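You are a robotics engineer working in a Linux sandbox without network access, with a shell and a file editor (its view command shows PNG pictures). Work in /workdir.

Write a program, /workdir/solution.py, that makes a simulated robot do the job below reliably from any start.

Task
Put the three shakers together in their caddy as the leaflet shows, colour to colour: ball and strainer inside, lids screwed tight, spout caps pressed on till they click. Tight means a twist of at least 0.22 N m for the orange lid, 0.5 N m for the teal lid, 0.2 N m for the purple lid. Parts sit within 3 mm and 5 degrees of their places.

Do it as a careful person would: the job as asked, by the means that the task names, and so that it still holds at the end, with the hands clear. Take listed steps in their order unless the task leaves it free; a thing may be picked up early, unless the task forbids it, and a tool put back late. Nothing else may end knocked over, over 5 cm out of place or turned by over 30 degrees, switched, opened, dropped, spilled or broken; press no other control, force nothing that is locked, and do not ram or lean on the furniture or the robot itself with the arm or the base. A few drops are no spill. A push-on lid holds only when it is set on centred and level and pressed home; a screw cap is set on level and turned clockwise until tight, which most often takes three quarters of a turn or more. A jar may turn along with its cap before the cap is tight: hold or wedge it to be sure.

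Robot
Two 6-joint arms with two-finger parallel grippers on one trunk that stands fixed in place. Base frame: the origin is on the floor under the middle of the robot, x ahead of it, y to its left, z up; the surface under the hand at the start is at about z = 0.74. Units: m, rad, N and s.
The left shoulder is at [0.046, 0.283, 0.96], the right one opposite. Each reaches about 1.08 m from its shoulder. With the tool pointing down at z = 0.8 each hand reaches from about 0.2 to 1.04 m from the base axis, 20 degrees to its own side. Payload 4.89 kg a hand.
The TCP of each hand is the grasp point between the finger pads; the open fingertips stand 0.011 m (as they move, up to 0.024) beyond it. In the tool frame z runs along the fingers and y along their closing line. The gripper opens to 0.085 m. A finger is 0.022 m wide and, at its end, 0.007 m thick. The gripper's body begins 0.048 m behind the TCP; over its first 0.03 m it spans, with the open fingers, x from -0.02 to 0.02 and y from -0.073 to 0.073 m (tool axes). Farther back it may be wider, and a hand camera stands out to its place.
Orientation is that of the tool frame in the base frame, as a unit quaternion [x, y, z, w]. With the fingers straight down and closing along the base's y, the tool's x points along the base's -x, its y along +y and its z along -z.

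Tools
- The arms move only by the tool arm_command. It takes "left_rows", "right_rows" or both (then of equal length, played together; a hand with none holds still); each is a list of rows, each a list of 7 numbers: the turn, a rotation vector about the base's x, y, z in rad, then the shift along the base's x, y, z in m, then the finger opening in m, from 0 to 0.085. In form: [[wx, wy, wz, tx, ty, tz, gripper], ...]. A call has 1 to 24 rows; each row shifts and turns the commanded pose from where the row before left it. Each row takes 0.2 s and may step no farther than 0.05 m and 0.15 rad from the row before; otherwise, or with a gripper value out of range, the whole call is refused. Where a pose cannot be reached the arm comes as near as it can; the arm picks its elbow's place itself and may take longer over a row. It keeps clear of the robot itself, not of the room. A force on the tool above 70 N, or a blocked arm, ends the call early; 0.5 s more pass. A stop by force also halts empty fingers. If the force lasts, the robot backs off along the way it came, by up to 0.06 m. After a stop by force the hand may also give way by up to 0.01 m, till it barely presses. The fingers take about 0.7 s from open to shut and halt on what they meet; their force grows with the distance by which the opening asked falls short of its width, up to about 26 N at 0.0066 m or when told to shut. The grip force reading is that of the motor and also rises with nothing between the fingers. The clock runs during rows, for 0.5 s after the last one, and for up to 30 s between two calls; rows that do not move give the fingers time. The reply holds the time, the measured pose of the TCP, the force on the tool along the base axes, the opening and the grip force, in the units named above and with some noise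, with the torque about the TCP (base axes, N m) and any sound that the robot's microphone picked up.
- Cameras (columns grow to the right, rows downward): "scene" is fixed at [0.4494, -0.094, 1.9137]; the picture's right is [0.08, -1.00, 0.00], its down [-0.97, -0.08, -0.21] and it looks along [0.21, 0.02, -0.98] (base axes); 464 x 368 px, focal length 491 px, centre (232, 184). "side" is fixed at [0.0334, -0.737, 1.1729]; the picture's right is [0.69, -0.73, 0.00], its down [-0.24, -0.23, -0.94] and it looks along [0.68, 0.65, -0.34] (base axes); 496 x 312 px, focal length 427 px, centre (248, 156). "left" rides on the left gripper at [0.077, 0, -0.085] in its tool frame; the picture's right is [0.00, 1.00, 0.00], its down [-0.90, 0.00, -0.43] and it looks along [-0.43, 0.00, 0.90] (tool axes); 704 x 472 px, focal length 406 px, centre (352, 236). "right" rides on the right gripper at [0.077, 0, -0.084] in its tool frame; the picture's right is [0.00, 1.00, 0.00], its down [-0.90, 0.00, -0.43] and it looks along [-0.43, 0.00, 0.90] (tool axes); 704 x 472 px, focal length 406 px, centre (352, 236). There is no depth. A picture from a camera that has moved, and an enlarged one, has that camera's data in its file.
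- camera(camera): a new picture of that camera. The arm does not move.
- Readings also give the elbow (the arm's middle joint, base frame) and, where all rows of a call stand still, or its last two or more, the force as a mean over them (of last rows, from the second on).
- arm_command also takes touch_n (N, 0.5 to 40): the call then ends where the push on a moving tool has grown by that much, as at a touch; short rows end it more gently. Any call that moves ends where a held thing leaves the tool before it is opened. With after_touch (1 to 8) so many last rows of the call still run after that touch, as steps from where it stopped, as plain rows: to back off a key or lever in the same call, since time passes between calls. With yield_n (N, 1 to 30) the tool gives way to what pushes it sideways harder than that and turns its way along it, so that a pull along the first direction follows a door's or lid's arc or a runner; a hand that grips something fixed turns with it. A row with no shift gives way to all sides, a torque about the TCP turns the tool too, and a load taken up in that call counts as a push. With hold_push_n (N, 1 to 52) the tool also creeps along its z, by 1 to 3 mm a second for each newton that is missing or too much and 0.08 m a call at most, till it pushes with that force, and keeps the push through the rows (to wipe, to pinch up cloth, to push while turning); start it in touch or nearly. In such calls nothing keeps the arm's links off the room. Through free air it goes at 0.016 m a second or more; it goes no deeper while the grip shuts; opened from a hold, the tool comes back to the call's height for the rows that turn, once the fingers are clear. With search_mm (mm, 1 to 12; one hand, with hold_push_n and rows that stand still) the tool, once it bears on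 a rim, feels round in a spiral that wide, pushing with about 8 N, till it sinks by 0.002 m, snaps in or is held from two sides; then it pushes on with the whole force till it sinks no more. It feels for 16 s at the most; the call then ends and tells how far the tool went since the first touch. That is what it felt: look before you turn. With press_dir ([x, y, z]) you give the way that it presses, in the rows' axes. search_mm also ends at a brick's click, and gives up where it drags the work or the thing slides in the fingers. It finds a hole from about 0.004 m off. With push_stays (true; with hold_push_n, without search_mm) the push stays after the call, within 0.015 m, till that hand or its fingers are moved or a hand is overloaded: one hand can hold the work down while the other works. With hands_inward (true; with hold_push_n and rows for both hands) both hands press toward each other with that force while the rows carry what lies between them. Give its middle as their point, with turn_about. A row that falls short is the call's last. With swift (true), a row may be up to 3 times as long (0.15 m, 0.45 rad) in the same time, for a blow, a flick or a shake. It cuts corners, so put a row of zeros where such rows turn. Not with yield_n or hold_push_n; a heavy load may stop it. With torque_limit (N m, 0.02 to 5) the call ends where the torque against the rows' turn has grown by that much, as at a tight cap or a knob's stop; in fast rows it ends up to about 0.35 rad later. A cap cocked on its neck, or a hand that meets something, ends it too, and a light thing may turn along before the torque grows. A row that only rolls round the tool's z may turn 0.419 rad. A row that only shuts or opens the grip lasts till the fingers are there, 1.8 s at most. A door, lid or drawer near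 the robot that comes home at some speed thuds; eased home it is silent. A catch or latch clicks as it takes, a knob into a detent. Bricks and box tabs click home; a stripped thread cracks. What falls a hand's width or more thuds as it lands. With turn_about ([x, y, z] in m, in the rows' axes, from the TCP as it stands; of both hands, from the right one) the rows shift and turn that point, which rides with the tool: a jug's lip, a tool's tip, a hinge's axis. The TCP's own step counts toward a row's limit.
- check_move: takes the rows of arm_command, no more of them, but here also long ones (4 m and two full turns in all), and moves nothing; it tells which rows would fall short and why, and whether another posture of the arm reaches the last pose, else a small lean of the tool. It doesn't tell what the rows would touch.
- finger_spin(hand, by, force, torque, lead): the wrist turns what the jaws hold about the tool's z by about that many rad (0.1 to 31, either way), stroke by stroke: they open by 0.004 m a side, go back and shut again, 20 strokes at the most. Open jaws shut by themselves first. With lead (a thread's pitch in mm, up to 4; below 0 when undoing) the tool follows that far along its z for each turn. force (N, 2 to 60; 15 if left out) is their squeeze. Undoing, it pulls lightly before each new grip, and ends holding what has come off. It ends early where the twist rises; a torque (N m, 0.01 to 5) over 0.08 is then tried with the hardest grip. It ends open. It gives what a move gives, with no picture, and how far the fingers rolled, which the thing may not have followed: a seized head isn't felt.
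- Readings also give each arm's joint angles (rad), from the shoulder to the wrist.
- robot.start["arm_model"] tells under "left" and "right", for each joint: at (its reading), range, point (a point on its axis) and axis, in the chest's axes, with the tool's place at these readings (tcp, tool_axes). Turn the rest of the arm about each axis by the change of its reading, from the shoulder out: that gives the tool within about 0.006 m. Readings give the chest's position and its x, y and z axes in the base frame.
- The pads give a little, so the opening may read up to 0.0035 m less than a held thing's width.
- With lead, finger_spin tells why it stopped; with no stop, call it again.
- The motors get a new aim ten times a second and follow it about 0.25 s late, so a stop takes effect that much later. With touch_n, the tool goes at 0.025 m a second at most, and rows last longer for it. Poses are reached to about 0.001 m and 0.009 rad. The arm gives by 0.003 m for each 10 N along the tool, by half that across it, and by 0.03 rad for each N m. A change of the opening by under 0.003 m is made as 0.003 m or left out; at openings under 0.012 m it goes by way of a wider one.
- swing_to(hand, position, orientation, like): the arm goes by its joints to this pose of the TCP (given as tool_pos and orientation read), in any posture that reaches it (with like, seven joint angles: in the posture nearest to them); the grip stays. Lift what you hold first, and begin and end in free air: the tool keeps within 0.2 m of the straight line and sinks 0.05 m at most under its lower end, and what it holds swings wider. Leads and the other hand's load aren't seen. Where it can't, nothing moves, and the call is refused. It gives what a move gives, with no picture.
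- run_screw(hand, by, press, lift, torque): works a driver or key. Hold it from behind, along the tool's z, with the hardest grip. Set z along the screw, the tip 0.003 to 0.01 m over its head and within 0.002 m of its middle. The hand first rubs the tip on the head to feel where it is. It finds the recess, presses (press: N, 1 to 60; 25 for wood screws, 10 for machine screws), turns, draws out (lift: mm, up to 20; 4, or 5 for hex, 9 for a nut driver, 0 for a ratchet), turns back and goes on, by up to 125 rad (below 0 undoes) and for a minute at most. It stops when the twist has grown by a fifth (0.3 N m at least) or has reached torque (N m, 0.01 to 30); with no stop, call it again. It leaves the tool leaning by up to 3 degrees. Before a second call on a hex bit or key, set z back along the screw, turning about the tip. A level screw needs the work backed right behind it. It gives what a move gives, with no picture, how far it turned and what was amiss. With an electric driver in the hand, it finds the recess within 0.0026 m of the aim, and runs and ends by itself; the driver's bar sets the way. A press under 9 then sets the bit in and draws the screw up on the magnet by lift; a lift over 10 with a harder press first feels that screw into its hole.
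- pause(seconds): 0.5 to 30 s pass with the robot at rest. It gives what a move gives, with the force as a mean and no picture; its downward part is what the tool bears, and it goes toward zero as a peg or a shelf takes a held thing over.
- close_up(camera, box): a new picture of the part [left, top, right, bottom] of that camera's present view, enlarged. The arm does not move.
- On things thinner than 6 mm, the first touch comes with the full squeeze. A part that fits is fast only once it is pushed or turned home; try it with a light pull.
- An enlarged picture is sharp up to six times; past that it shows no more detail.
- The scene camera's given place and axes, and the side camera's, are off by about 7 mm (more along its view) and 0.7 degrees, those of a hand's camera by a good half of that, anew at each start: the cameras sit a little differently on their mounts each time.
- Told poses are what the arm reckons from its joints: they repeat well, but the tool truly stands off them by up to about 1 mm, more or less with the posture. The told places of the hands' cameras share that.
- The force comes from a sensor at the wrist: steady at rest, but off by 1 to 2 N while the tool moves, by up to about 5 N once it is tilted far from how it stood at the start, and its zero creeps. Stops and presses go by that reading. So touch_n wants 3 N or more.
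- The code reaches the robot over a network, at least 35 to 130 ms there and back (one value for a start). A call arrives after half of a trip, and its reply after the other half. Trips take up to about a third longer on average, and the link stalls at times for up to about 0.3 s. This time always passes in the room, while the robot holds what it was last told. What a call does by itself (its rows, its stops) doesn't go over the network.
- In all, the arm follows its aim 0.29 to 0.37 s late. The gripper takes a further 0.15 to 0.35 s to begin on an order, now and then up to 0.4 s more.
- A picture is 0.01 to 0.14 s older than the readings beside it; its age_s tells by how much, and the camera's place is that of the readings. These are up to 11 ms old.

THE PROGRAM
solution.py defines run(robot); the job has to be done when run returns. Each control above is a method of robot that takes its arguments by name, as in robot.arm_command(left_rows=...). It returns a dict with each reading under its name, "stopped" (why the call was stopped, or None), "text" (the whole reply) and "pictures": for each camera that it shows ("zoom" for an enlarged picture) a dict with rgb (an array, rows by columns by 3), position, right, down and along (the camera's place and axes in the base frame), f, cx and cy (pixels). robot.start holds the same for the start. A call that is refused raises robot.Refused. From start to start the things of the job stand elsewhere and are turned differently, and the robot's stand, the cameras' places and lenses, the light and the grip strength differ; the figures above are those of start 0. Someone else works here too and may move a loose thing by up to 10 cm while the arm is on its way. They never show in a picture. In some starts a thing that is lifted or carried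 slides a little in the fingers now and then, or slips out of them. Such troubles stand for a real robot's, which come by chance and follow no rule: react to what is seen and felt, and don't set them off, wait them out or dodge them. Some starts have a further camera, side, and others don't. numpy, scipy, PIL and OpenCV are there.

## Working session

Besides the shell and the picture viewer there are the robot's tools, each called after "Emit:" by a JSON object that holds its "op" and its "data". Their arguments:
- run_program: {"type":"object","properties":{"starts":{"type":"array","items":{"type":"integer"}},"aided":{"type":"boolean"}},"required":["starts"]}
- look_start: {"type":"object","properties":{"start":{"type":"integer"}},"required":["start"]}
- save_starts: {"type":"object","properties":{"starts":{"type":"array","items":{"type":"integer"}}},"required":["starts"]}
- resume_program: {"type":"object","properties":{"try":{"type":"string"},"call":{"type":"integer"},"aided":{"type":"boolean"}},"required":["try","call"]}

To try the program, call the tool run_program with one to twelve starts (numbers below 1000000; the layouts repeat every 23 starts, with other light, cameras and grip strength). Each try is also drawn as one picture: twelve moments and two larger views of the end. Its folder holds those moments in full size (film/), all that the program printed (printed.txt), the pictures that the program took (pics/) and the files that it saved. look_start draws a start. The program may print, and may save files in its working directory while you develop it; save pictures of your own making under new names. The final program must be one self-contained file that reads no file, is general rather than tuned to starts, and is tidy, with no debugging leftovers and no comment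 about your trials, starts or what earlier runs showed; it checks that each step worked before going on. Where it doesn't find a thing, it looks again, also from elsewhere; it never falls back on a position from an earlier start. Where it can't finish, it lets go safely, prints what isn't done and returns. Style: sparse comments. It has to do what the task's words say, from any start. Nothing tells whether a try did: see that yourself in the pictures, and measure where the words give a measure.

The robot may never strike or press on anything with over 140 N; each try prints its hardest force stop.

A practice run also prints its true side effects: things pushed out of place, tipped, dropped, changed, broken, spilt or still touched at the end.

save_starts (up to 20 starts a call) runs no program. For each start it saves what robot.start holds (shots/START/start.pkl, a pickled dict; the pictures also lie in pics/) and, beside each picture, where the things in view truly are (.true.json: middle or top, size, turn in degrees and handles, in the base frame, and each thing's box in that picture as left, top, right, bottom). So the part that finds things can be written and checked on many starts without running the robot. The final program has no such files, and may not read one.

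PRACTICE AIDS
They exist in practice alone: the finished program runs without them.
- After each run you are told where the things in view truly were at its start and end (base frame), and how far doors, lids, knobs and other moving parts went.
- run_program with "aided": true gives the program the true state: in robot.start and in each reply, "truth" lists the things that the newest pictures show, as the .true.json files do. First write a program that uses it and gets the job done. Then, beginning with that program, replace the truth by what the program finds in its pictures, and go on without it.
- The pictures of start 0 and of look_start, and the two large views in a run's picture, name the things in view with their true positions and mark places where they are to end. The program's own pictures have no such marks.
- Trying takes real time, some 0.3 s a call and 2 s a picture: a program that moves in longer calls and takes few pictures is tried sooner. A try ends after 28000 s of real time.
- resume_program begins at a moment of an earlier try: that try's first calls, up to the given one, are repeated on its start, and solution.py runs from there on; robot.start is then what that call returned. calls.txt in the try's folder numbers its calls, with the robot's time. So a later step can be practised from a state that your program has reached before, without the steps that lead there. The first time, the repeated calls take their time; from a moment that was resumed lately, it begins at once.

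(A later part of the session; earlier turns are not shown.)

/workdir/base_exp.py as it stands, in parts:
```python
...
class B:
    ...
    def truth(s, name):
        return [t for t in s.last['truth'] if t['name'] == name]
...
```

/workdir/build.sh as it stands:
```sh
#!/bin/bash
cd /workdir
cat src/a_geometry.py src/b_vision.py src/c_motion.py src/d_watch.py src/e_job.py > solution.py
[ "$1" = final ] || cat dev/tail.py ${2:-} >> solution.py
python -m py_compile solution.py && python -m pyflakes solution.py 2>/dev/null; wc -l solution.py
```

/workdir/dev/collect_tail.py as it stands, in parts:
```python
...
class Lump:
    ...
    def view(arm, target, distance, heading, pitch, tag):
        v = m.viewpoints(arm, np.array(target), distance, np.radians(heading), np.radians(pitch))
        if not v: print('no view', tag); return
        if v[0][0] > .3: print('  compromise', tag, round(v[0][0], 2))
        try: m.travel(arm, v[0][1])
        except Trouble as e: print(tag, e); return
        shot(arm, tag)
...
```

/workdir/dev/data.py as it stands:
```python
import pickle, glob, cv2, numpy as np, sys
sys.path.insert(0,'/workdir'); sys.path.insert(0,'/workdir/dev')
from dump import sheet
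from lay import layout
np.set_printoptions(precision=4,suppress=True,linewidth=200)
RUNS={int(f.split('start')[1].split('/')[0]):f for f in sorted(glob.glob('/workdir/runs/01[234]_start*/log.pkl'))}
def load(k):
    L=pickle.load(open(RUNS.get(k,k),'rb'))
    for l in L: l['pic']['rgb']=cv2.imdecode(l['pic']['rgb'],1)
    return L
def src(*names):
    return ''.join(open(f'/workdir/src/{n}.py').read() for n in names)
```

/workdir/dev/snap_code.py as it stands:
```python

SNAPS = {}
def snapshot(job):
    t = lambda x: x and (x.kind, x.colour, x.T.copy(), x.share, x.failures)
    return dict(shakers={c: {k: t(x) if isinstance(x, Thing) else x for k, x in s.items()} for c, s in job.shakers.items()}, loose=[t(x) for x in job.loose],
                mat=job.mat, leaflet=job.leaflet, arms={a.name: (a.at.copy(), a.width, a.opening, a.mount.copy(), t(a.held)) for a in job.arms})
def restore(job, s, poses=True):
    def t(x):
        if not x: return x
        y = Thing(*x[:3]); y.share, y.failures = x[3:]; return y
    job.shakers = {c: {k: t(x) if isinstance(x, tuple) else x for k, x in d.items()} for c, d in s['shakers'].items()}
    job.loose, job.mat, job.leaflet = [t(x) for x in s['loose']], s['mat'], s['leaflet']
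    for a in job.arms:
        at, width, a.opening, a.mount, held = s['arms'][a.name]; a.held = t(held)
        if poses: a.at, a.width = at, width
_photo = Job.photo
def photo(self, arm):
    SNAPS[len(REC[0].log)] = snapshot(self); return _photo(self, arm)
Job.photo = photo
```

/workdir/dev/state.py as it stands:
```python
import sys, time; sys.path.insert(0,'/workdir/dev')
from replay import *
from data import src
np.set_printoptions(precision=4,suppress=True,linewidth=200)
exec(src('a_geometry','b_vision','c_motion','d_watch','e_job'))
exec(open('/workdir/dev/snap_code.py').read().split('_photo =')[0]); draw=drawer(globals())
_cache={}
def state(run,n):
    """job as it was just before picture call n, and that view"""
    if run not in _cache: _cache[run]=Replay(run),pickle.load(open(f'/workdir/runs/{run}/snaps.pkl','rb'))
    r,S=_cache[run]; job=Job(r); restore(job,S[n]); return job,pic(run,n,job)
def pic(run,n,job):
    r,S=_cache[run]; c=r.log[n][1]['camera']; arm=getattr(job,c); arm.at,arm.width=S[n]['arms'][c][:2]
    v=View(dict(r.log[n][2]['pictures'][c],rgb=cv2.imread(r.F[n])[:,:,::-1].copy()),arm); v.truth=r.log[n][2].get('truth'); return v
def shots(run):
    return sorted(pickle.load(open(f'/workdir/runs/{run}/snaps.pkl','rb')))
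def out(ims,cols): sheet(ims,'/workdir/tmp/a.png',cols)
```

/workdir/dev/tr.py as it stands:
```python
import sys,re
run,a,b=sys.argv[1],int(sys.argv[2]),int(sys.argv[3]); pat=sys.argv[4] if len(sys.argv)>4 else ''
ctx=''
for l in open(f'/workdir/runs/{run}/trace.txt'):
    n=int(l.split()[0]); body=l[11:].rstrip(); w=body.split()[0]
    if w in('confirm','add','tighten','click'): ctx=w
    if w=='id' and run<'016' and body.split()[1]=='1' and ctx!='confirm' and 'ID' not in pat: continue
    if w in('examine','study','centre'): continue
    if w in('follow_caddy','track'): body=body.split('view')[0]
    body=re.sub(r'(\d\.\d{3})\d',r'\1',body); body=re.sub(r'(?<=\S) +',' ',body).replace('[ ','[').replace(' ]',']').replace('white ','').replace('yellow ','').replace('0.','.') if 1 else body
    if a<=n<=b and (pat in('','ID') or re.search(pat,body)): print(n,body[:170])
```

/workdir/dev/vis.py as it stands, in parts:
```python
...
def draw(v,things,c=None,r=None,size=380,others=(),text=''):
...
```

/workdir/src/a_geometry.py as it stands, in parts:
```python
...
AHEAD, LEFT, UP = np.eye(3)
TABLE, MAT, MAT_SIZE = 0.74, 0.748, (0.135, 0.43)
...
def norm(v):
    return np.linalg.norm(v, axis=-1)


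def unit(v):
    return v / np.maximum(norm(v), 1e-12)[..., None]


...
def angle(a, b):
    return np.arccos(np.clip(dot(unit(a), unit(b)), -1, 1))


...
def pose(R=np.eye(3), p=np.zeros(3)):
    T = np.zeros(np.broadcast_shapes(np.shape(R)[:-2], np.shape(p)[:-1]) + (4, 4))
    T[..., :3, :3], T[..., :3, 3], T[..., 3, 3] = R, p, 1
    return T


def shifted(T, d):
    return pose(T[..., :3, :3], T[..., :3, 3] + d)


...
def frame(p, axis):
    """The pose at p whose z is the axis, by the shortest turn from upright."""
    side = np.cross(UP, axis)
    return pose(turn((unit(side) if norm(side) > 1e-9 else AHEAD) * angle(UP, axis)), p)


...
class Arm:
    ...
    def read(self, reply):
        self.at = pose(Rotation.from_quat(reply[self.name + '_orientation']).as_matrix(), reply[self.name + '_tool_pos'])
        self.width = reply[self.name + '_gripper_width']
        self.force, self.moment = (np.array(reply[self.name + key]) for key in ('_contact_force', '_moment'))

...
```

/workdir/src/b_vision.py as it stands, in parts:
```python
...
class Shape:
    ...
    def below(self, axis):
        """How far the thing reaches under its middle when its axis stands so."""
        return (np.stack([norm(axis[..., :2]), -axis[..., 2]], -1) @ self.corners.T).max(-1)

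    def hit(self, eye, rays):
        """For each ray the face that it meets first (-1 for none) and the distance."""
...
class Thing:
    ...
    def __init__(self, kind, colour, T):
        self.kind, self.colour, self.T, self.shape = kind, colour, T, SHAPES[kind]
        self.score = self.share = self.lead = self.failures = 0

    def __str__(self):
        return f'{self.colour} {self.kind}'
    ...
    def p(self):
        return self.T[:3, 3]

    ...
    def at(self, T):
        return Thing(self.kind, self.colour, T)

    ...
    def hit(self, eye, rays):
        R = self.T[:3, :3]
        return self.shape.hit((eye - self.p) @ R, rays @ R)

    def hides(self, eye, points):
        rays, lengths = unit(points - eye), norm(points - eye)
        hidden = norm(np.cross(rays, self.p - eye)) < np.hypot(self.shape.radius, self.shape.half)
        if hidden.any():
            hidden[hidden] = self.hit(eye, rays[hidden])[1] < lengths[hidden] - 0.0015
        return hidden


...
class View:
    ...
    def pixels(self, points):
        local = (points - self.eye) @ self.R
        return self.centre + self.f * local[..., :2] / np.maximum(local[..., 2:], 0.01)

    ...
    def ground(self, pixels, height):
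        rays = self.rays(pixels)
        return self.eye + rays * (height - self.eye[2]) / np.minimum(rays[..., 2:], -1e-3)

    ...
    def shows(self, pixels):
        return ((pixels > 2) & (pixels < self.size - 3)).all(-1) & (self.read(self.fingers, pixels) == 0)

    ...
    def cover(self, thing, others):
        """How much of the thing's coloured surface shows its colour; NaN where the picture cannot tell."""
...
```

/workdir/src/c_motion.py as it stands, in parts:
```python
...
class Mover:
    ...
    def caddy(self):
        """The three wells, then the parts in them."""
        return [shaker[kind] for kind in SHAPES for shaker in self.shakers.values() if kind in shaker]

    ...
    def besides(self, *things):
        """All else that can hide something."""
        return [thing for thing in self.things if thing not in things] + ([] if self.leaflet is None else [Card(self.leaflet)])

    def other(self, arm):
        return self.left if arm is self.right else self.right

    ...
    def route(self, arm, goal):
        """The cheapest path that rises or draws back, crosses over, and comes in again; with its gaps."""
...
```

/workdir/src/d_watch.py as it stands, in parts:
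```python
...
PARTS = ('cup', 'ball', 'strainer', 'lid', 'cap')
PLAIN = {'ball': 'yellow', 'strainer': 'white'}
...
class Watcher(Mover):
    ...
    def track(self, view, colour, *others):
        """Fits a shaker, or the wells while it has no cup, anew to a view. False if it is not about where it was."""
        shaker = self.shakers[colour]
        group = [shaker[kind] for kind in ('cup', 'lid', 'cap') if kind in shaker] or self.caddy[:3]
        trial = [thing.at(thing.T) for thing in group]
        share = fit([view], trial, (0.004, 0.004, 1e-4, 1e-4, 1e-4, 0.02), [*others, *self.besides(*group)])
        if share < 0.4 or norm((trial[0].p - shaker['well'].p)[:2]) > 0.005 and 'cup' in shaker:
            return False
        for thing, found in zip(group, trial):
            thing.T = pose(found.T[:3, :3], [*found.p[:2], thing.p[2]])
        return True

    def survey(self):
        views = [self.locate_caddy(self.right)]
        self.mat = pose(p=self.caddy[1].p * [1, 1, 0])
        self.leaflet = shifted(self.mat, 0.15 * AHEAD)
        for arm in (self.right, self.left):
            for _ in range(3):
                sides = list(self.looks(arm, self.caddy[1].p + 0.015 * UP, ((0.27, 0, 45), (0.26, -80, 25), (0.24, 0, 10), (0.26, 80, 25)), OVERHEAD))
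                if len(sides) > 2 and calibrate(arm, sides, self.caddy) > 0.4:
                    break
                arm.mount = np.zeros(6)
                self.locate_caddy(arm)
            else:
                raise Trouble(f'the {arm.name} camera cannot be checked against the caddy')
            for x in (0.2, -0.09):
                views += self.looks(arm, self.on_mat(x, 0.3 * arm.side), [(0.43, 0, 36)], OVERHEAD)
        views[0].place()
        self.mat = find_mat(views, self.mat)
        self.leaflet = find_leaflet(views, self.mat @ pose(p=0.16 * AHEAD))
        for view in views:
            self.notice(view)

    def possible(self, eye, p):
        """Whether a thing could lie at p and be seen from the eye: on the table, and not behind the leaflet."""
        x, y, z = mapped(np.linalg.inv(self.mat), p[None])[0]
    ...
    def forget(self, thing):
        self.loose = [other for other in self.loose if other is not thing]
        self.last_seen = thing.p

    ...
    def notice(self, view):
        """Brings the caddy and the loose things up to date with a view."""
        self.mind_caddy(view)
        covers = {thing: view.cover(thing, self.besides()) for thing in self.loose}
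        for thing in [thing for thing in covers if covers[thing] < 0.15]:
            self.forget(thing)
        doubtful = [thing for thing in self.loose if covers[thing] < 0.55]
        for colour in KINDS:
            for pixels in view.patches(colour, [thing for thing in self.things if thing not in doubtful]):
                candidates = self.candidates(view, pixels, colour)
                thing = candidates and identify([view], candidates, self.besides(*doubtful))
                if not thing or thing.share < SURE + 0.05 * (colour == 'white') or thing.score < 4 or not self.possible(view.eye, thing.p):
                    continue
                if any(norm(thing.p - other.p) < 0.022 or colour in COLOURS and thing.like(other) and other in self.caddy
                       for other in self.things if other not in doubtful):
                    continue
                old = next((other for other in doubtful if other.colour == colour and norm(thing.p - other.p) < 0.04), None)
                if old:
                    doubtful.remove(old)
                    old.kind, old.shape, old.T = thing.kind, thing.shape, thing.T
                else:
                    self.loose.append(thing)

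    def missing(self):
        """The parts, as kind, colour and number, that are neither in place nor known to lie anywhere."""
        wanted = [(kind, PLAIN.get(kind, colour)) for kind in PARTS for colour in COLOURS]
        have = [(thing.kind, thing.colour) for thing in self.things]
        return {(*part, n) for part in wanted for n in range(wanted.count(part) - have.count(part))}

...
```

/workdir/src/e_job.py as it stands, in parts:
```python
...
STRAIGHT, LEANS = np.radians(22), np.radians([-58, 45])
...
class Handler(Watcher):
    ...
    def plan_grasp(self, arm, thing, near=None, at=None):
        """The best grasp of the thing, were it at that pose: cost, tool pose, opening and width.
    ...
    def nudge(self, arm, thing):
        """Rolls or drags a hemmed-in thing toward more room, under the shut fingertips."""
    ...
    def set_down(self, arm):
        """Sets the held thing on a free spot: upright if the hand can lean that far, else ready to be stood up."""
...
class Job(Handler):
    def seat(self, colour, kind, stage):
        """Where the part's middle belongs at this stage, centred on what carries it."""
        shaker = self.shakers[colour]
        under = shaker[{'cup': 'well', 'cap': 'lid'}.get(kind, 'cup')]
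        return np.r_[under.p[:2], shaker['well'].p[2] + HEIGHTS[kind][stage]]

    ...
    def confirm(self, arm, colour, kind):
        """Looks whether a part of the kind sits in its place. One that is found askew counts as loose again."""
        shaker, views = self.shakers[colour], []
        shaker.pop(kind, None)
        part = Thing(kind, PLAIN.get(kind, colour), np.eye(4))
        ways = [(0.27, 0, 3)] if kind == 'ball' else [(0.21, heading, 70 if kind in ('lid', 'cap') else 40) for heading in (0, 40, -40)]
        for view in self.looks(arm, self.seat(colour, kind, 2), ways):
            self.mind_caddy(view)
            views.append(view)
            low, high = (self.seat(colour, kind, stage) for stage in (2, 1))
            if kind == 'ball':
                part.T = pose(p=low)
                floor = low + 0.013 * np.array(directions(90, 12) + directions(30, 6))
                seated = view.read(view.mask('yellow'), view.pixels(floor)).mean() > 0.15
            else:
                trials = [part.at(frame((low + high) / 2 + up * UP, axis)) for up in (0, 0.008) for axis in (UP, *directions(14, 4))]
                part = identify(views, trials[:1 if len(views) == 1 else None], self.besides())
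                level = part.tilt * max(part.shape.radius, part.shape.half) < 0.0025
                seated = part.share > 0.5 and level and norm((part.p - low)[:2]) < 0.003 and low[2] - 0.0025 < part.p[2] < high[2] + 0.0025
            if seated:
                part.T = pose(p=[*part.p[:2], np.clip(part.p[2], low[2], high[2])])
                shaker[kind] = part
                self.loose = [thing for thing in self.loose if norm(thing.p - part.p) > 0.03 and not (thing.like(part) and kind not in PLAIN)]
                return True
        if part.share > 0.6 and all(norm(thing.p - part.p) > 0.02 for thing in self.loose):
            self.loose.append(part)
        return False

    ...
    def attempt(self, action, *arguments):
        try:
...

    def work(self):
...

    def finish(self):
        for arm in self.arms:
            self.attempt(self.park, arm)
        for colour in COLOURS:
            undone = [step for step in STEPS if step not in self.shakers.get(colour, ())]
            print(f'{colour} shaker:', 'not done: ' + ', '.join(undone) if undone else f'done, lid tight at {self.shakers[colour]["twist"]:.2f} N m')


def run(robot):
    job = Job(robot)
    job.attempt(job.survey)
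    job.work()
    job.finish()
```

```bash
cd /workdir && python - <<'E'
import re
s=open('src/d_watch.py').read()
s=s.replace("group = [shaker[kind] for kind in ('cup', 'lid', 'cap') if kind in shaker] or self.caddy[:3]","group = [shaker[kind] for kind in PARTS if kind in shaker and kind != 'ball'] or self.caddy[:3]")
s=s.replace("if share < 0.4 or norm((trial[0].p - shaker","if share < 0.34 or norm((trial[0].p - shaker")
open('src/d_watch.py','w').write(s)
s=open('src/e_job.py').read()
s=s.replace("part.T = pose(p=[*part.p[:2], np.clip(part.p[2], low[2], high[2])])","part.T = pose(p=[*(low if kind in PLAIN else part.p)[:2], np.clip(part.p[2], low[2], high[2])])")
open('src/e_job.py','w').write(s)
E
python dev/tr.py 015_start1 100 150 | cut -c1-160; python dev/tr.py 015_start21 60 100
```

```text
101         STOP stopped in row 14 (left hand): the force on the tool changed by as much as was asked; the commanded pose now l
101      -> True
103    confirm left teal <teal cup [.001 -.001 .036] tilt 179.7 sh .00>
106      id 1 <teal cup [.645 .027 .809] tilt .1 sh .70 err [. -1.9 .1] ttilt 0> lead 34
106      -> True
106      = <teal cup [.645 .027 .809] tilt .0 sh .00 err [. -1.9 -.] ttilt 0>
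106    -> True
106  add cup [orange]
106    pick left <orange cup [.436 .369 .765] tilt 88.6 sh .86 err [-.3 -2.4 -.2] ttilt 89>
110        id 2 <orange cup [.437 .370 .765] tilt 88.6 sh .73 err [.3 -1.9 -.8] ttilt 89> lead 63
110        = <orange cup [.437 .370 .765] tilt 88.6 sh .73 err [.3 -1.9 -.8] ttilt 89>
116      forget <orange cup [.437 .370 .765] tilt 88.8 sh .73 err [.2 -.7 .4] ttilt 89>
117         STOP stopped in row 5 (left hand): the held thing left the tool; the commanded pose is now the measured one
117      !!! the left arm stopped in row 5 (left hand): the held thing left the tool; the commanded pose is now the measured one
118  add cup [orange]
121    pick left <orange cup [.441 .371 .765] tilt 88.6 sh .83 err [. -2.6 -.2] ttilt 89>
125        id 2 <orange cup [.441 .371 .765] tilt 88.6 sh .78 err [.6 -2.4 -.8] ttilt 89> lead 73
125        = <orange cup [.441 .371 .765] tilt 88.6 sh .78 err [.6 -2.4 -.8] ttilt 89>
131      forget <orange cup [.441 .371 .765] tilt 88.7 sh .78 err [.6 -1.3 -.6] ttilt 89>
133        -> <orange cup [.440 .371 .826] tilt 89.1 sh .42 err [-.1 -1.9 .2] ttilt 89>
133    set_down left
136         STOP stopped in row 8 (left hand): the force on the tool changed by as much as was asked; the commanded pose now li
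138    -> True
138  add cup [orange]
138    pick left <orange cup [.451 .449 .766] tilt 9.0 sh .00 err [-. -11.8 .6] ttilt 89>
143        id 2 <orange cup [.451 .459 .765] tilt 88.5 sh .75 err [.2 -1.8 -.7] ttilt 89> lead 66
143        = <orange cup [.451 .459 .765] tilt 88.5 sh .75 err [.2 -1.8 -.7] ttilt 89>
149      forget <orange cup [.451 .459 .765] tilt 88.6 sh .75 err [.3 -1.8 -.5] ttilt 89>
61        -> <orange cup [.561 -.053 .863] tilt .4 sh .75 err [. .2 .] ttilt 0>
61    aim left orange
63        -> <orange cup [.680 -.026 .868] tilt .2 sh .71 err [.1 -.5 -.3] ttilt 0>
63      follow_caddy 
63        -> True
63      -> True
63    lower left orange
65         STOP stopped in row 14 (left hand): the force on the tool changed by as much as was asked; the commanded pose now l
65      -> True
67    confirm left orange <orange cup [.000 .000 .042] tilt 179.3 sh .00>
70      id 1 <orange cup [.643 -.025 .808] tilt .3 sh .70 err [-1.1 -.6 -.3] ttilt 0> lead 35
70      -> True
70      = <orange cup [.643 -.025 .808] tilt .0 sh .00 err [-1.1 -.6 -.2] ttilt 0>
70    -> True
70  add cup [teal]
70    pick left <teal cup [.885 .117 .765] tilt 89.9 sh .75 err [-1.7 -.8 .3] ttilt 89>
72        forget <teal cup [.885 .117 .765] tilt 89.9 sh .75 err [-1.7 -.8 .3] ttilt 89>
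72        !!! the teal cup is not where it was
72  add cup [teal]
74    pick left <teal cup [.886 .117 .764] tilt 89.4 sh .78 err [-.6 -.2 -.4] ttilt 89>
76        forget <teal cup [.886 .117 .764] tilt 89.4 sh .78 err [-.6 -.2 -.4] ttilt 89>
76        !!! the teal cup is not where it was
76  add cup [teal]
78    pick left <teal cup [.886 .117 .764] tilt 89.5 sh .74 err [-.6 -.7 -.5] ttilt 89>
80        forget <teal cup [.886 .117 .764] tilt 89.5 sh .74 err [-.6 -.7 -.5] ttilt 89>
80        !!! the teal cup is not where it was
80  add cup [teal]
82    pick left <teal cup [.886 .117 .765] tilt 89.4 sh .75 err [-.6 -.5 -.] ttilt 89>
84        forget <teal cup [.886 .117 .765] tilt 89.4 sh .75 err [-.6 -.5 -.] ttilt 89>
84        !!! the teal cup is not where it was
84  add cup [teal]
86    pick left <teal cup [.886 .117 .764] tilt 89.5 sh .74 err [-.6 -.5 -.3] ttilt 89>
88        forget <teal cup [.886 .117 .764] tilt 89.5 sh .74 err [-.6 -.5 -.3] ttilt 89>
88        !!! the teal cup is not where it was
88  add cup [teal]
90    pick left <teal cup [.886 .117 .764] tilt 89.4 sh .77 err [-.6 -.6 -.4] ttilt 89>
92        forget <teal cup [.886 .117 .764] tilt 89.4 sh .77 err [-.6 -.6 -.4] ttilt 89>
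92        !!! the teal cup is not where it was
92  add cup [teal]
94    pick left <teal cup [.886 .117 .764] tilt 89.5 sh .73 err [-.5 -.4 -.4] ttilt 89>
96        forget <teal cup [.886 .117 .764] tilt 89.5 sh .73 err [-.5 -.4 -.4] ttilt 89>
96        !!! the teal cup is not where it was
96  add cup [teal]
98    pick left <teal cup [.886 .117 .764] tilt 89.5 sh .74 err [-.6 -.3 -.3] ttilt 89>
100        forget <teal cup [.886 .117 .764] tilt 89.5 sh .74 err [-.6 -.3 -.3] ttilt 89>
100        !!! the teal cup is not where it was
100  add cup [teal]
```

```bash
cd /workdir && cat > tmp/t4.py <<'E'
import sys; sys.path.insert(0,'/workdir/dev')
from state import *
M=sys.modules['state']
def P(T): return None if T is None else f'T{T[:3,3].round(3)} z{T[:3,2].round(2)} y{T[:3,1].round(2)}'
class Fake(Job):
    def travel(s,arm,goal,alone=True):
        s.other(arm).at=s.other(arm).rest
        path,gap=s.route(arm,goal); print('  travel',arm.name,P(goal),'gap',gap.min().round(4)); arm.at=goal
    def move(s,arm,path,speed=0): arm.at=np.reshape(path,(-1,4,4))[-1]; print('  move',P(arm.at))
    def feel(s,arm,goal,*a): print('  feel',P(goal)); arm.at=shifted(goal,0.012*UP); return True
    def grip(s,arm,o): arm.width=arm.opening=o
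    def command(s,arm,rows,**k): print('  command',np.sum(rows,0),k)
if __name__=='__main__':
    print(shots('015_start1')[20:40])
    job,v=state('015_start1',133); job.__class__=Fake; arm=v.arm
    print(P(arm.at),arm.held.p,arm.held.axis,arm.width)
    for k in range(3):
        t0=time.time(); job.set_down(arm); th=job.loose[-1]; print('set down',th.p,th.axis,time.time()-t0)
        th.T=frame(th.p*[1,1,0]+UP*(th.shape.below(th.axis)+(MAT if th.p[2]-th.shape.below(th.axis)>0.745 else TABLE)),th.axis)
        if th.tilt<0.1: break
        opts=[(job.plan_grasp(a,th),a) for a in job.arms]
        for o,a in opts: print(a.name,round(o[0],2),P(o[1]))
        (c,T,op,w),arm=min(opts,key=lambda o:o[0][0]); job.other(arm).at=job.other(arm).rest
        job.forget(th); arm.held=th.at(np.linalg.inv(T)@th.T); arm.at=shifted(T,.06*UP); arm.width=arm.opening=w
        print('held axis',arm.held.axis, np.degrees(angle(arm.held.axis,-UP)))
        if angle(arm.held.axis,-UP)<STRAIGHT+.1: break
    job,v=state('015_start21',80); job.__class__=Fake; arm=v.arm
    th=[t for t in job.loose if t.kind=='cup'][0]; print(th.p,th.axis,[v.cover(th,job.besides())])
    job.notice(v); print(th in job.loose)
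    for a in job.arms:
        t0=time.time(); o=job.plan_grasp(a,th); print(a.name,o[0],P(o[1]),o[2:],time.time()-t0)
    t0=time.time(); job.nudge(arm,th); print(th.p,time.time()-t0)
    for a in job.arms:
        o=job.plan_grasp(a,th); print(a.name,o[0],P(o[1]),o[2:])
    for t in job.loose: 
        print(t,t.p,round(np.degrees(t.tilt)),[round(job.plan_grasp(a,t)[0],1) for a in job.arms])
E
python tmp/t4.py
```

```text
[53, 56, 61, 66, 68, 70, 74, 79, 87, 89, 92, 97, 99, 106, 108, 110, 113, 121, 123, 125]
T[0.407 0.374 0.834] z[-0.02  0.   -1.  ] y[0.09 1.   0.  ] [-0.0341  0.      0.0084] [ 1.     -0.     -0.0042] 0.0528
  travel left T[0.483 0.332 0.815] z[-0.  0. -1.] y[-0.34 -0.94  0.  ] gap 0.0925
  move T[0.483 0.332 0.79 ] z[-0.  0. -1.] y[-0.34 -0.94  0.  ]
  feel T[0.483 0.332 0.763] z[-0.  0. -1.] y[-0.34 -0.94  0.  ]
  move T[0.483 0.332 0.825] z[-0.  0. -1.] y[-0.34 -0.94  0.  ]
set down [0.4504 0.3442 0.7669] [ 0.9397 -0.342  -0.    ] 1.8125555515289307
left 4.07 T[0.494 0.328 0.771] z[-0.81  0.3  -0.5 ] y[0.34 0.94 0.  ]
right 4.59 T[0.492 0.328 0.773] z[-0.56  0.34 -0.75] y[-0.34 -0.93 -0.17]
held axis [-0.5    0.    -0.866] 29.999999999999993
  travel left T[0.452 0.341 0.881] z[-0.25  0.43 -0.87] y[-0.87 -0.5   0.  ] gap 0.0695
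  move T[0.452 0.341 0.856] z[-0.25  0.43 -0.87] y[-0.87 -0.5   0.  ]
  feel T[0.452 0.341 0.829] z[-0.25  0.43 -0.87] y[-0.87 -0.5   0.  ]
  move T[0.465 0.319 0.884] z[-0.25  0.43 -0.87] y[-0.87 -0.5   0.  ]
set down [0.4504 0.3442 0.795 ] [0. 0. 1.] 1.24802827835083
[0.8864 0.1173 0.7645] [ 0.9971 -0.0762  0.0091] [nan]
True
left inf None (None, None) 0.5969944000244141
right inf None (None, None) 0.5852639675140381
  travel left T[0.883 0.116 0.846] z[ 0.18 -0.68 -0.71] y[0.97 0.26 0.  ] gap -0.0001
  feel T[0.883 0.116 0.81 ] z[ 0.18 -0.68 -0.71] y[0.97 0.26 0.  ]
  command [0.     0.     0.     0.0031 0.0407 0.    ] {'hold_push_n': 3, 'press_dir': [0, 0, -1]}
  move T[0.883 0.116 0.852] z[ 0.18 -0.68 -0.71] y[0.97 0.26 0.  ]
[0.8879 0.1372 0.7645] 2.039976119995117
left 8.22250863809434 T[0.838 0.146 0.777] z[ 0.24 -0.35 -0.91] y[ 0.07  0.94 -0.34] (0.068, 0.052)
right 8.819758193403109 T[0.834 0.144 0.776] z[ 0.49 -0.19 -0.85] y[ 0.08  0.98 -0.17] (0.059, 0.052)
teal cap [0.9516 0.1277 0.7563] 38 [inf, inf]
purple cap [ 0.4833 -0.2237  0.7486] 5 [np.float64(0.3), np.float64(0.4)]
yellow ball [ 0.4955 -0.161   0.7583] 0 [np.float64(0.0), np.float64(0.0)]
yellow ball [ 0.5578 -0.1865  0.7614] 0 [np.float64(0.1), np.float64(0.1)]
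white strainer [0.4693 0.0043 0.7511] 1 [np.float64(0.0), np.float64(0.0)]
white strainer [0.7127 0.2527 0.7582] 1 [np.float64(0.0), np.float64(0.3)]
teal lid [ 0.7696 -0.5241  0.7696] 0 [inf, np.float64(0.0)]
purple lid [ 0.7427 -0.3667  0.7708] 0 [np.float64(6.4), np.float64(0.0)]
yellow ball [ 0.7575 -0.6034  0.7551] 0 [inf, np.float64(0.1)]
orange lid [ 0.5031 -0.4166  0.7681] 10 [np.float64(0.4), np.float64(0.1)]
orange cap [ 0.5913 -0.5826  0.7491] 2 [inf, np.float64(0.2)]
white strainer [0.9317 0.2518 0.757 ] 165 [np.float64(7.9), inf]
teal cup [0.8879 0.1372 0.7645] 89 [np.float64(8.2), np.float64(8.8)]
```

```bash
cd /workdir && cat > tmp/t5.py <<'E'
import sys; sys.path.insert(0,'/workdir/dev')
from state import *
M=sys.modules['state']
job,v=state('015_start21',80)
seen={}
for name,k,r in M._cache['015_start21'][0].log[:100]:
    if isinstance(r,dict):
        for t in r.get('truth') or (): seen[t['name'],tuple(np.round(t['centre'],2))]=t
for k,t in seen.items():
    if t['centre'][0]>0.8 or 'cap' in t['name']: print(t['name'],t['centre'],t.get('tilt'),t.get('size'))
print(job.leaflet[:3,3],job.mat[:3,3])
ims=[]
for n in shots('015_start21'):
    if n in (72,74,76,78,80) or n<30:
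        job,v=state('015_start21',n)
        if v.shows(v.pixels(np.array([[.95,.128,.756]])))[0]: print(n); ims.append(draw(v,job.loose))
out(ims[-4:],2)
E
python tmp/t5.py
```

```text
teal shaker cup [0.887, 0.118, 0.765] 89 [0.054, 0.054, 0.11]
white strainer [0.954, 0.255, 0.752] 149 [0.053, 0.053, 0.022]
orange spout cap [0.59, -0.582, 0.749] 0 [0.026, 0.026, 0.018]
teal spout cap [0.37, -0.511, 0.749] 0 [0.026, 0.026, 0.018]
purple spout cap [0.483, -0.223, 0.749] 0 [0.026, 0.026, 0.018]
[ 0.8201 -0.1155  0.    ] [ 0.6601 -0.1215  0.    ]
3
26
28
72
74
76
78
80
```

View /workdir/tmp/a.png

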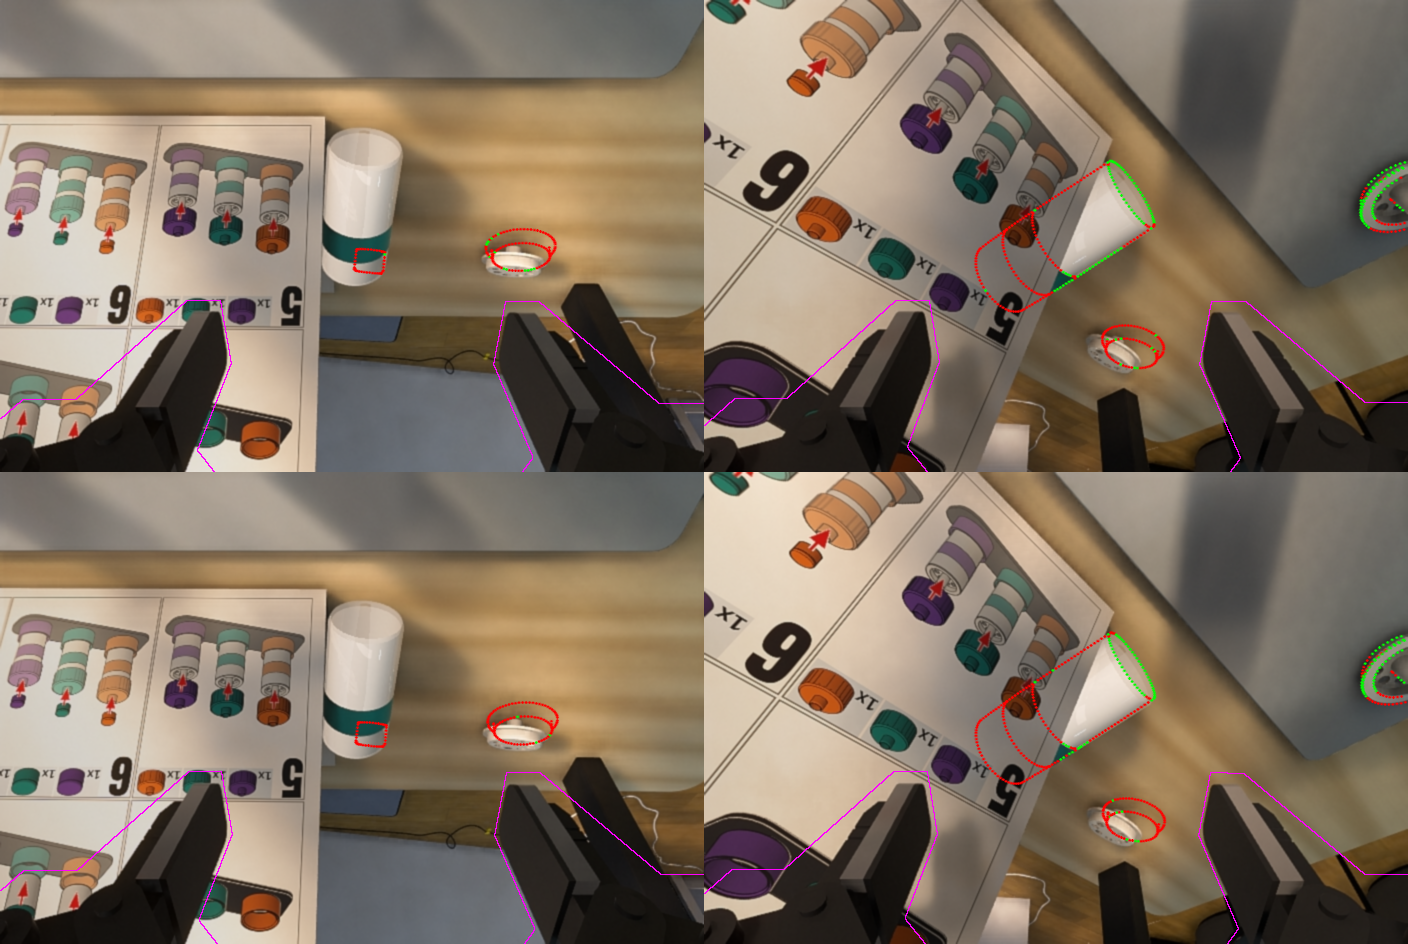

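```bash
cd /workdir && cat > tmp/t6.py <<'E'
import sys; sys.path.insert(0,'/workdir/dev')
from state import *
import glob
M=sys.modules['state']
for f in sorted(glob.glob('runs/015*/snaps.pkl')):
    run=f.split('/')[1]
    if len(sys.argv)>1 and run not in sys.argv: continue
    S=shots(run); n0=[int(l.split()[0]) for l in open(f'runs/{run}/trace.txt') if ' mat ' in l][0]
    first=[n for n in S if n>n0][0]
    job,v=state(run,first); job.loose=[]
    log=M._cache[run][0].log; truth={}
    views=[pic(run,n,job) for n in S if n<=n0]
    for v in views:
        for t in v.truth or (): truth[t['name'],tuple(np.round(t['centre'],2))]=t
    views=[v for v in views if abs(norm(v.ground(v.centre,MAT)-v.eye)-0.26)>0.1]
    t0=time.time()
    for v in views: job.notice(v)
    bad=[]
    for th in job.loose:
        d=min([norm(th.p-t['centre']) for t in truth.values() if th.kind in t['name'].split()[-1]]+[9])
        if d>0.008: bad.append(f'{th} {th.p.round(3)} tilt {np.degrees(th.tilt):.0f} d {d:.3f} sh {th.share:.2f} sc {th.score:.0f}')
    print(run,len(views),len(job.loose),'missing',sorted(job.missing()),bad,round(time.time()-t0,1))
E
python tmp/t6.py
```

```text
015_start0 5 15 missing [] [] 4.8
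015_start1 5 15 missing [] [] 4.6
015_start10 5 15 missing [] [] 4.4
015_start11 5 14 missing [('lid', 'purple', 0)] ['yellow ball [ 0.619 -0.178  0.756] tilt 0 d 0.008 sh 0.87 sc 17', 'yellow ball [ 0.813 -0.123  0.756] tilt 0 d 0.010 sh 0.82 sc 15', 'yellow ball [ 0.605 -0.399  0.756] tilt 0 d 0.009 sh 0.87 sc 17'] 4.3
015_start21 5 15 missing [] ['teal cap [0.951 0.127 0.756] tilt 38 d 0.585 sh 0.67 sc 16', 'white strainer [0.932 0.252 0.757] tilt 165 d 0.023 sh 0.61 sc 8'] 5.6
015_start3 5 15 missing [] ['orange cap [ 0.602 -0.476  0.751] tilt 3 d 0.008 sh 0.88 sc 20'] 5.4
015_start4 5 15 missing [] [] 5.3
015_start5 5 14 missing [('lid', 'orange', 0)] ['yellow ball [ 0.733 -0.12   0.757] tilt 0 d 0.008 sh 0.75 sc 12'] 5.7
015_start6 5 16 missing [('cup', 'teal', 0)] ['teal cap [0.867 0.266 0.757] tilt 53 d 0.579 sh 0.63 sc 8', 'teal cap [0.927 0.273 0.757] tilt 11 d 0.600 sh 0.59 sc 5'] 5.4
015_start7 5 15 missing [] ['yellow ball [ 0.663 -0.216  0.757] tilt 0 d 0.009 sh 0.86 sc 16', 'orange cap [ 0.53  -0.39   0.751] tilt 2 d 0.008 sh 0.87 sc 20'] 5.7
015_start8 5 15 missing [] ['yellow ball [ 0.795 -0.409  0.759] tilt 0 d 0.008 sh 0.81 sc 12'] 6.0
015_start9 5 15 missing [] [] 4.8
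```

```bash
cd /workdir && cat > tmp/t7.py <<'E'
import sys; sys.path.insert(0,'/workdir/dev')
from state import *
M=sys.modules['state']
ims=[]
for run,p in (('015_start6',[.88,.27,.77]),('015_start21',[.92,.127,.76])):
    S=shots(run); n0=[int(l.split()[0]) for l in open(f'runs/{run}/trace.txt') if ' mat ' in l][0]
    first=[n for n in S if n>n0][0]
    job,v=state(run,first); job.loose=[]
    views=[pic(run,n,job) for n in S if n<=n0]
    views=[v for v in views if abs(norm(v.ground(v.centre,MAT)-v.eye)-0.26)>0.1]
    for v in views:
        before=list(job.loose); job.notice(v); px=v.pixels(np.array(p))
        if v.shows(px[None])[0]:
            print(run,[(str(t),t.p.round(3),round(t.share,2),round(t.score)) for t in job.loose if t not in before and t.colour=='teal'],[(t['name'],t['centre'],t['tilt']) for t in v.truth if 'teal sh' in t['name']])
            im=draw(v,job.loose); x,y=px.astype(int); im=cv2.copyMakeBorder(im,100,100,100,100,0)[y:y+200,x:x+200]; ims.append(cv2.resize(im,None,fx=2,fy=2))
out(ims,3)
E
python tmp/t7.py
```

```text
015_start6 [('teal cap', array([0.867, 0.266, 0.757]), np.float64(0.63), 8)] [('teal shaker cup', [0.841, 0.259, 0.795], 0)]
015_start6 [('teal cap', array([0.927, 0.273, 0.757]), np.float64(0.59), 5)] [('teal shaker cup', [0.841, 0.259, 0.795], 0)]
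015_start21 [('teal cap', array([0.951, 0.127, 0.756]), np.float64(0.67), 16)] [('teal shaker cup', [0.887, 0.118, 0.765], 89)]
015_start21 [('teal cup', array([0.885, 0.117, 0.765]), np.float64(0.76), 37)] [('teal shaker cup', [0.887, 0.118, 0.765], 89)]
015_start21 [] [('teal shaker cup', [0.887, 0.118, 0.765], 89)]
```

View /workdir/tmp/a.png

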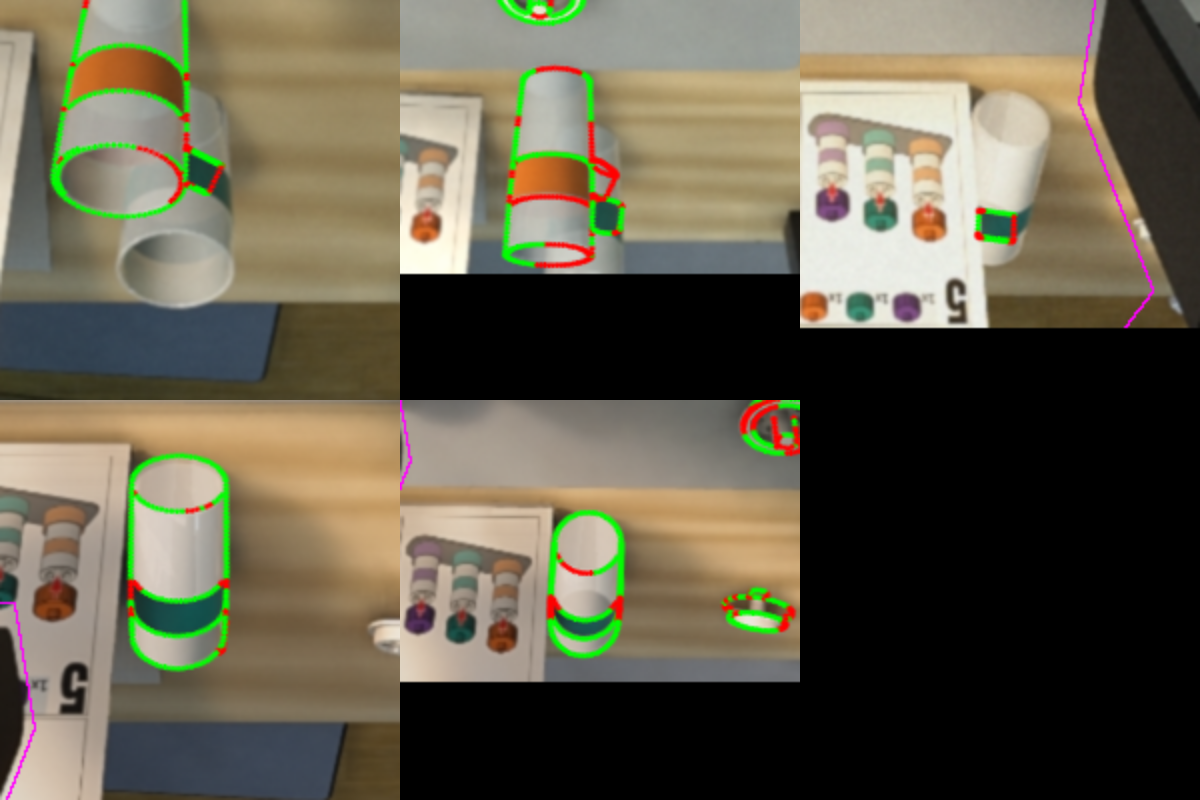

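```bash
cd /workdir && python - <<'E'
s=open('src/b_vision.py').read()
s=s.replace("""        self.score = self.share = self.lead = self.failures = 0
""","""        self.score = self.share = self.lead = self.failures = 0
        self.seen_from = self.p + UP
""")
s=s.replace("""    def hides(self, eye, points):
        rays, lengths = unit(points - eye), norm(points - eye)
""","""    def explains(self, other):
        \"\"\"Whether what was taken for the other may have been a glimpse of this cup.\"\"\"
        alike = self.kind == 'cup' and other.colour in (self.colour, 'white')
        return alike and self.hit(other.seen_from, unit(other.p - other.seen_from)[None])[0][0] >= 0

    def hides(self, eye, points):
        rays, lengths = unit(points - eye), norm(points - eye)
""")
open('src/b_vision.py','w').write(s)
s=open('src/d_watch.py').read()
s=s.replace("""                else:
                    self.loose.append(thing)
""","""                else:
                    thing.seen_from = view.eye
                    self.loose = [other for other in self.loose if not thing.explains(other)] + [thing]
""")
open('src/d_watch.py','w').write(s)
E
python tmp/t6.py 015_start21 015_start6
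cat > tmp/t8.py <<'E'
import sys; sys.path.insert(0,'/workdir/dev')
from state import *
import glob, collections
M=sys.modules['state']
res=collections.defaultdict(list)
NEXT={'cup':['cup','strainer','lid'],'strainer':['strainer','lid'],'lid':['lid','cap'],'cap':['cap'],'ball':['ball']}
_id=M.identify; last=[None]
def ident(*a): last[0]=_id(*a); return last[0]
M.identify=ident
for f in sorted(glob.glob('runs/015*/snaps.pkl'))[int(sys.argv[1])::2]:
    run=f.split('/')[1]; T=open(f'runs/{run}/trace.txt').read().splitlines(); S=shots(run); k=0
    for i,l in enumerate(T):
        if ' confirm ' in l:
            w=l.split(); colour=w[4]; kind=w[6]; n=[x for x in S if x>int(w[0])]
            if not n: continue
            n=n[0]; k+=kind=='cap'
            if k>4: break
            for ask in NEXT[kind]:
                job,v=state(run,n); sh=job.shakers[colour]
                if 'cup' in sh and 'strainer' in sh: sh['strainer'].T[:2,3]=sh['cup'].p[:2]
                job.looks=lambda *a:[v]
                if ask!=kind and not job.confirm(v.arm,colour,kind): continue
                job.looks=lambda *a:[v]*(1 if ask==kind else 2)
                r=job.confirm(v.arm,colour,ask); res[kind,ask].append((r,last[0].share))
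                if r!=(ask==kind): print(run,n,kind,ask,r,round(last[0].share,2),((last[0].p-job.seat(colour,ask,2))*1000).round(1),round(np.degrees(last[0].tilt)))
for k,r in res.items(): r=np.array(r); print(k,len(r),r[:,0].sum(),np.percentile(r[:,1],[0,50,100]).round(2))
E
(python tmp/t8.py 0 > tmp/o0.txt 2>&1 &  python tmp/t8.py 1 > tmp/o1.txt 2>&1; wait); cat tmp/o0.txt tmp/o1.txt
```

```text
015_start21 5 14 missing [('cap', 'teal', 0)] ['white strainer [0.932 0.252 0.757] tilt 165 d 0.023 sh 0.61 sc 8'] 5.5
015_start6 5 16 missing [('cup', 'teal', 0)] ['teal cap [0.867 0.266 0.757] tilt 53 d 0.579 sh 0.63 sc 8', 'teal cap [0.927 0.273 0.757] tilt 11 d 0.600 sh 0.59 sc 5'] 5.6
015_start6 223 strainer strainer False 0.56 [-2.5  0.1  2.6] 3
('cup', 'cup') 17 17.0 [0.59 0.7  0.78]
('cup', 'strainer') 17 0.0 [0.27 0.31 0.36]
('cup', 'lid') 17 0.0 [0.03 0.06 0.11]
('ball', 'ball') 15 15.0 [0.05 0.06 0.11]
('strainer', 'strainer') 15 14.0 [0.51 0.68 0.79]
('strainer', 'lid') 14 0.0 [0.03 0.08 0.11]
('lid', 'lid') 15 15.0 [0.65 0.81 0.87]
('lid', 'cap') 15 0.0 [0.31 0.4  0.68]
('cap', 'cap') 10 10.0 [0.69 0.78 0.82]
015_start11 336 strainer strainer False 0.57 [-2.1 -0.3  2.6] 1
015_start3 517 cap cap False 0.73 [-3.1 -0.2  0.2] 2
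('cup', 'cup') 17 17.0 [0.61 0.7  0.79]
('cup', 'strainer') 17 0.0 [0.1  0.35 0.4 ]
('cup', 'lid') 17 0.0 [0.03 0.06 0.12]
('ball', 'ball') 15 15.0 [0.04 0.05 0.07]
('strainer', 'strainer') 15 14.0 [0.51 0.68 0.82]
('strainer', 'lid') 14 0.0 [0.06 0.07 0.09]
('lid', 'lid') 15 15.0 [0.63 0.8  0.86]
('lid', 'cap') 15 0.0 [0.23 0.38 0.59]
('cap', 'cap') 7 6.0 [0.67 0.71 0.78]
```

```bash
cd /workdir && python - <<'E'
s=open('src/d_watch.py').read()
s=s.replace("""        for view in views:
            self.notice(view)

    def possible""","""        for view in views:
            self.notice(view)
        return True

    def possible""")
open('src/d_watch.py','w').write(s)
s=open('src/e_job.py').read()
s=s.replace("""    def finish(self):
        for arm in self.arms:""","""    def finish(self):
        self.attempt(self.recover)
        for arm in self.arms:""")
s=s.replace("""    job.attempt(job.survey)
    job.work()
""","""    if job.attempt(job.survey) or job.attempt(job.survey):
        job.work()
""")
open('src/e_job.py','w').write(s)
E
./build.sh
```

```text
1539 solution.py
```

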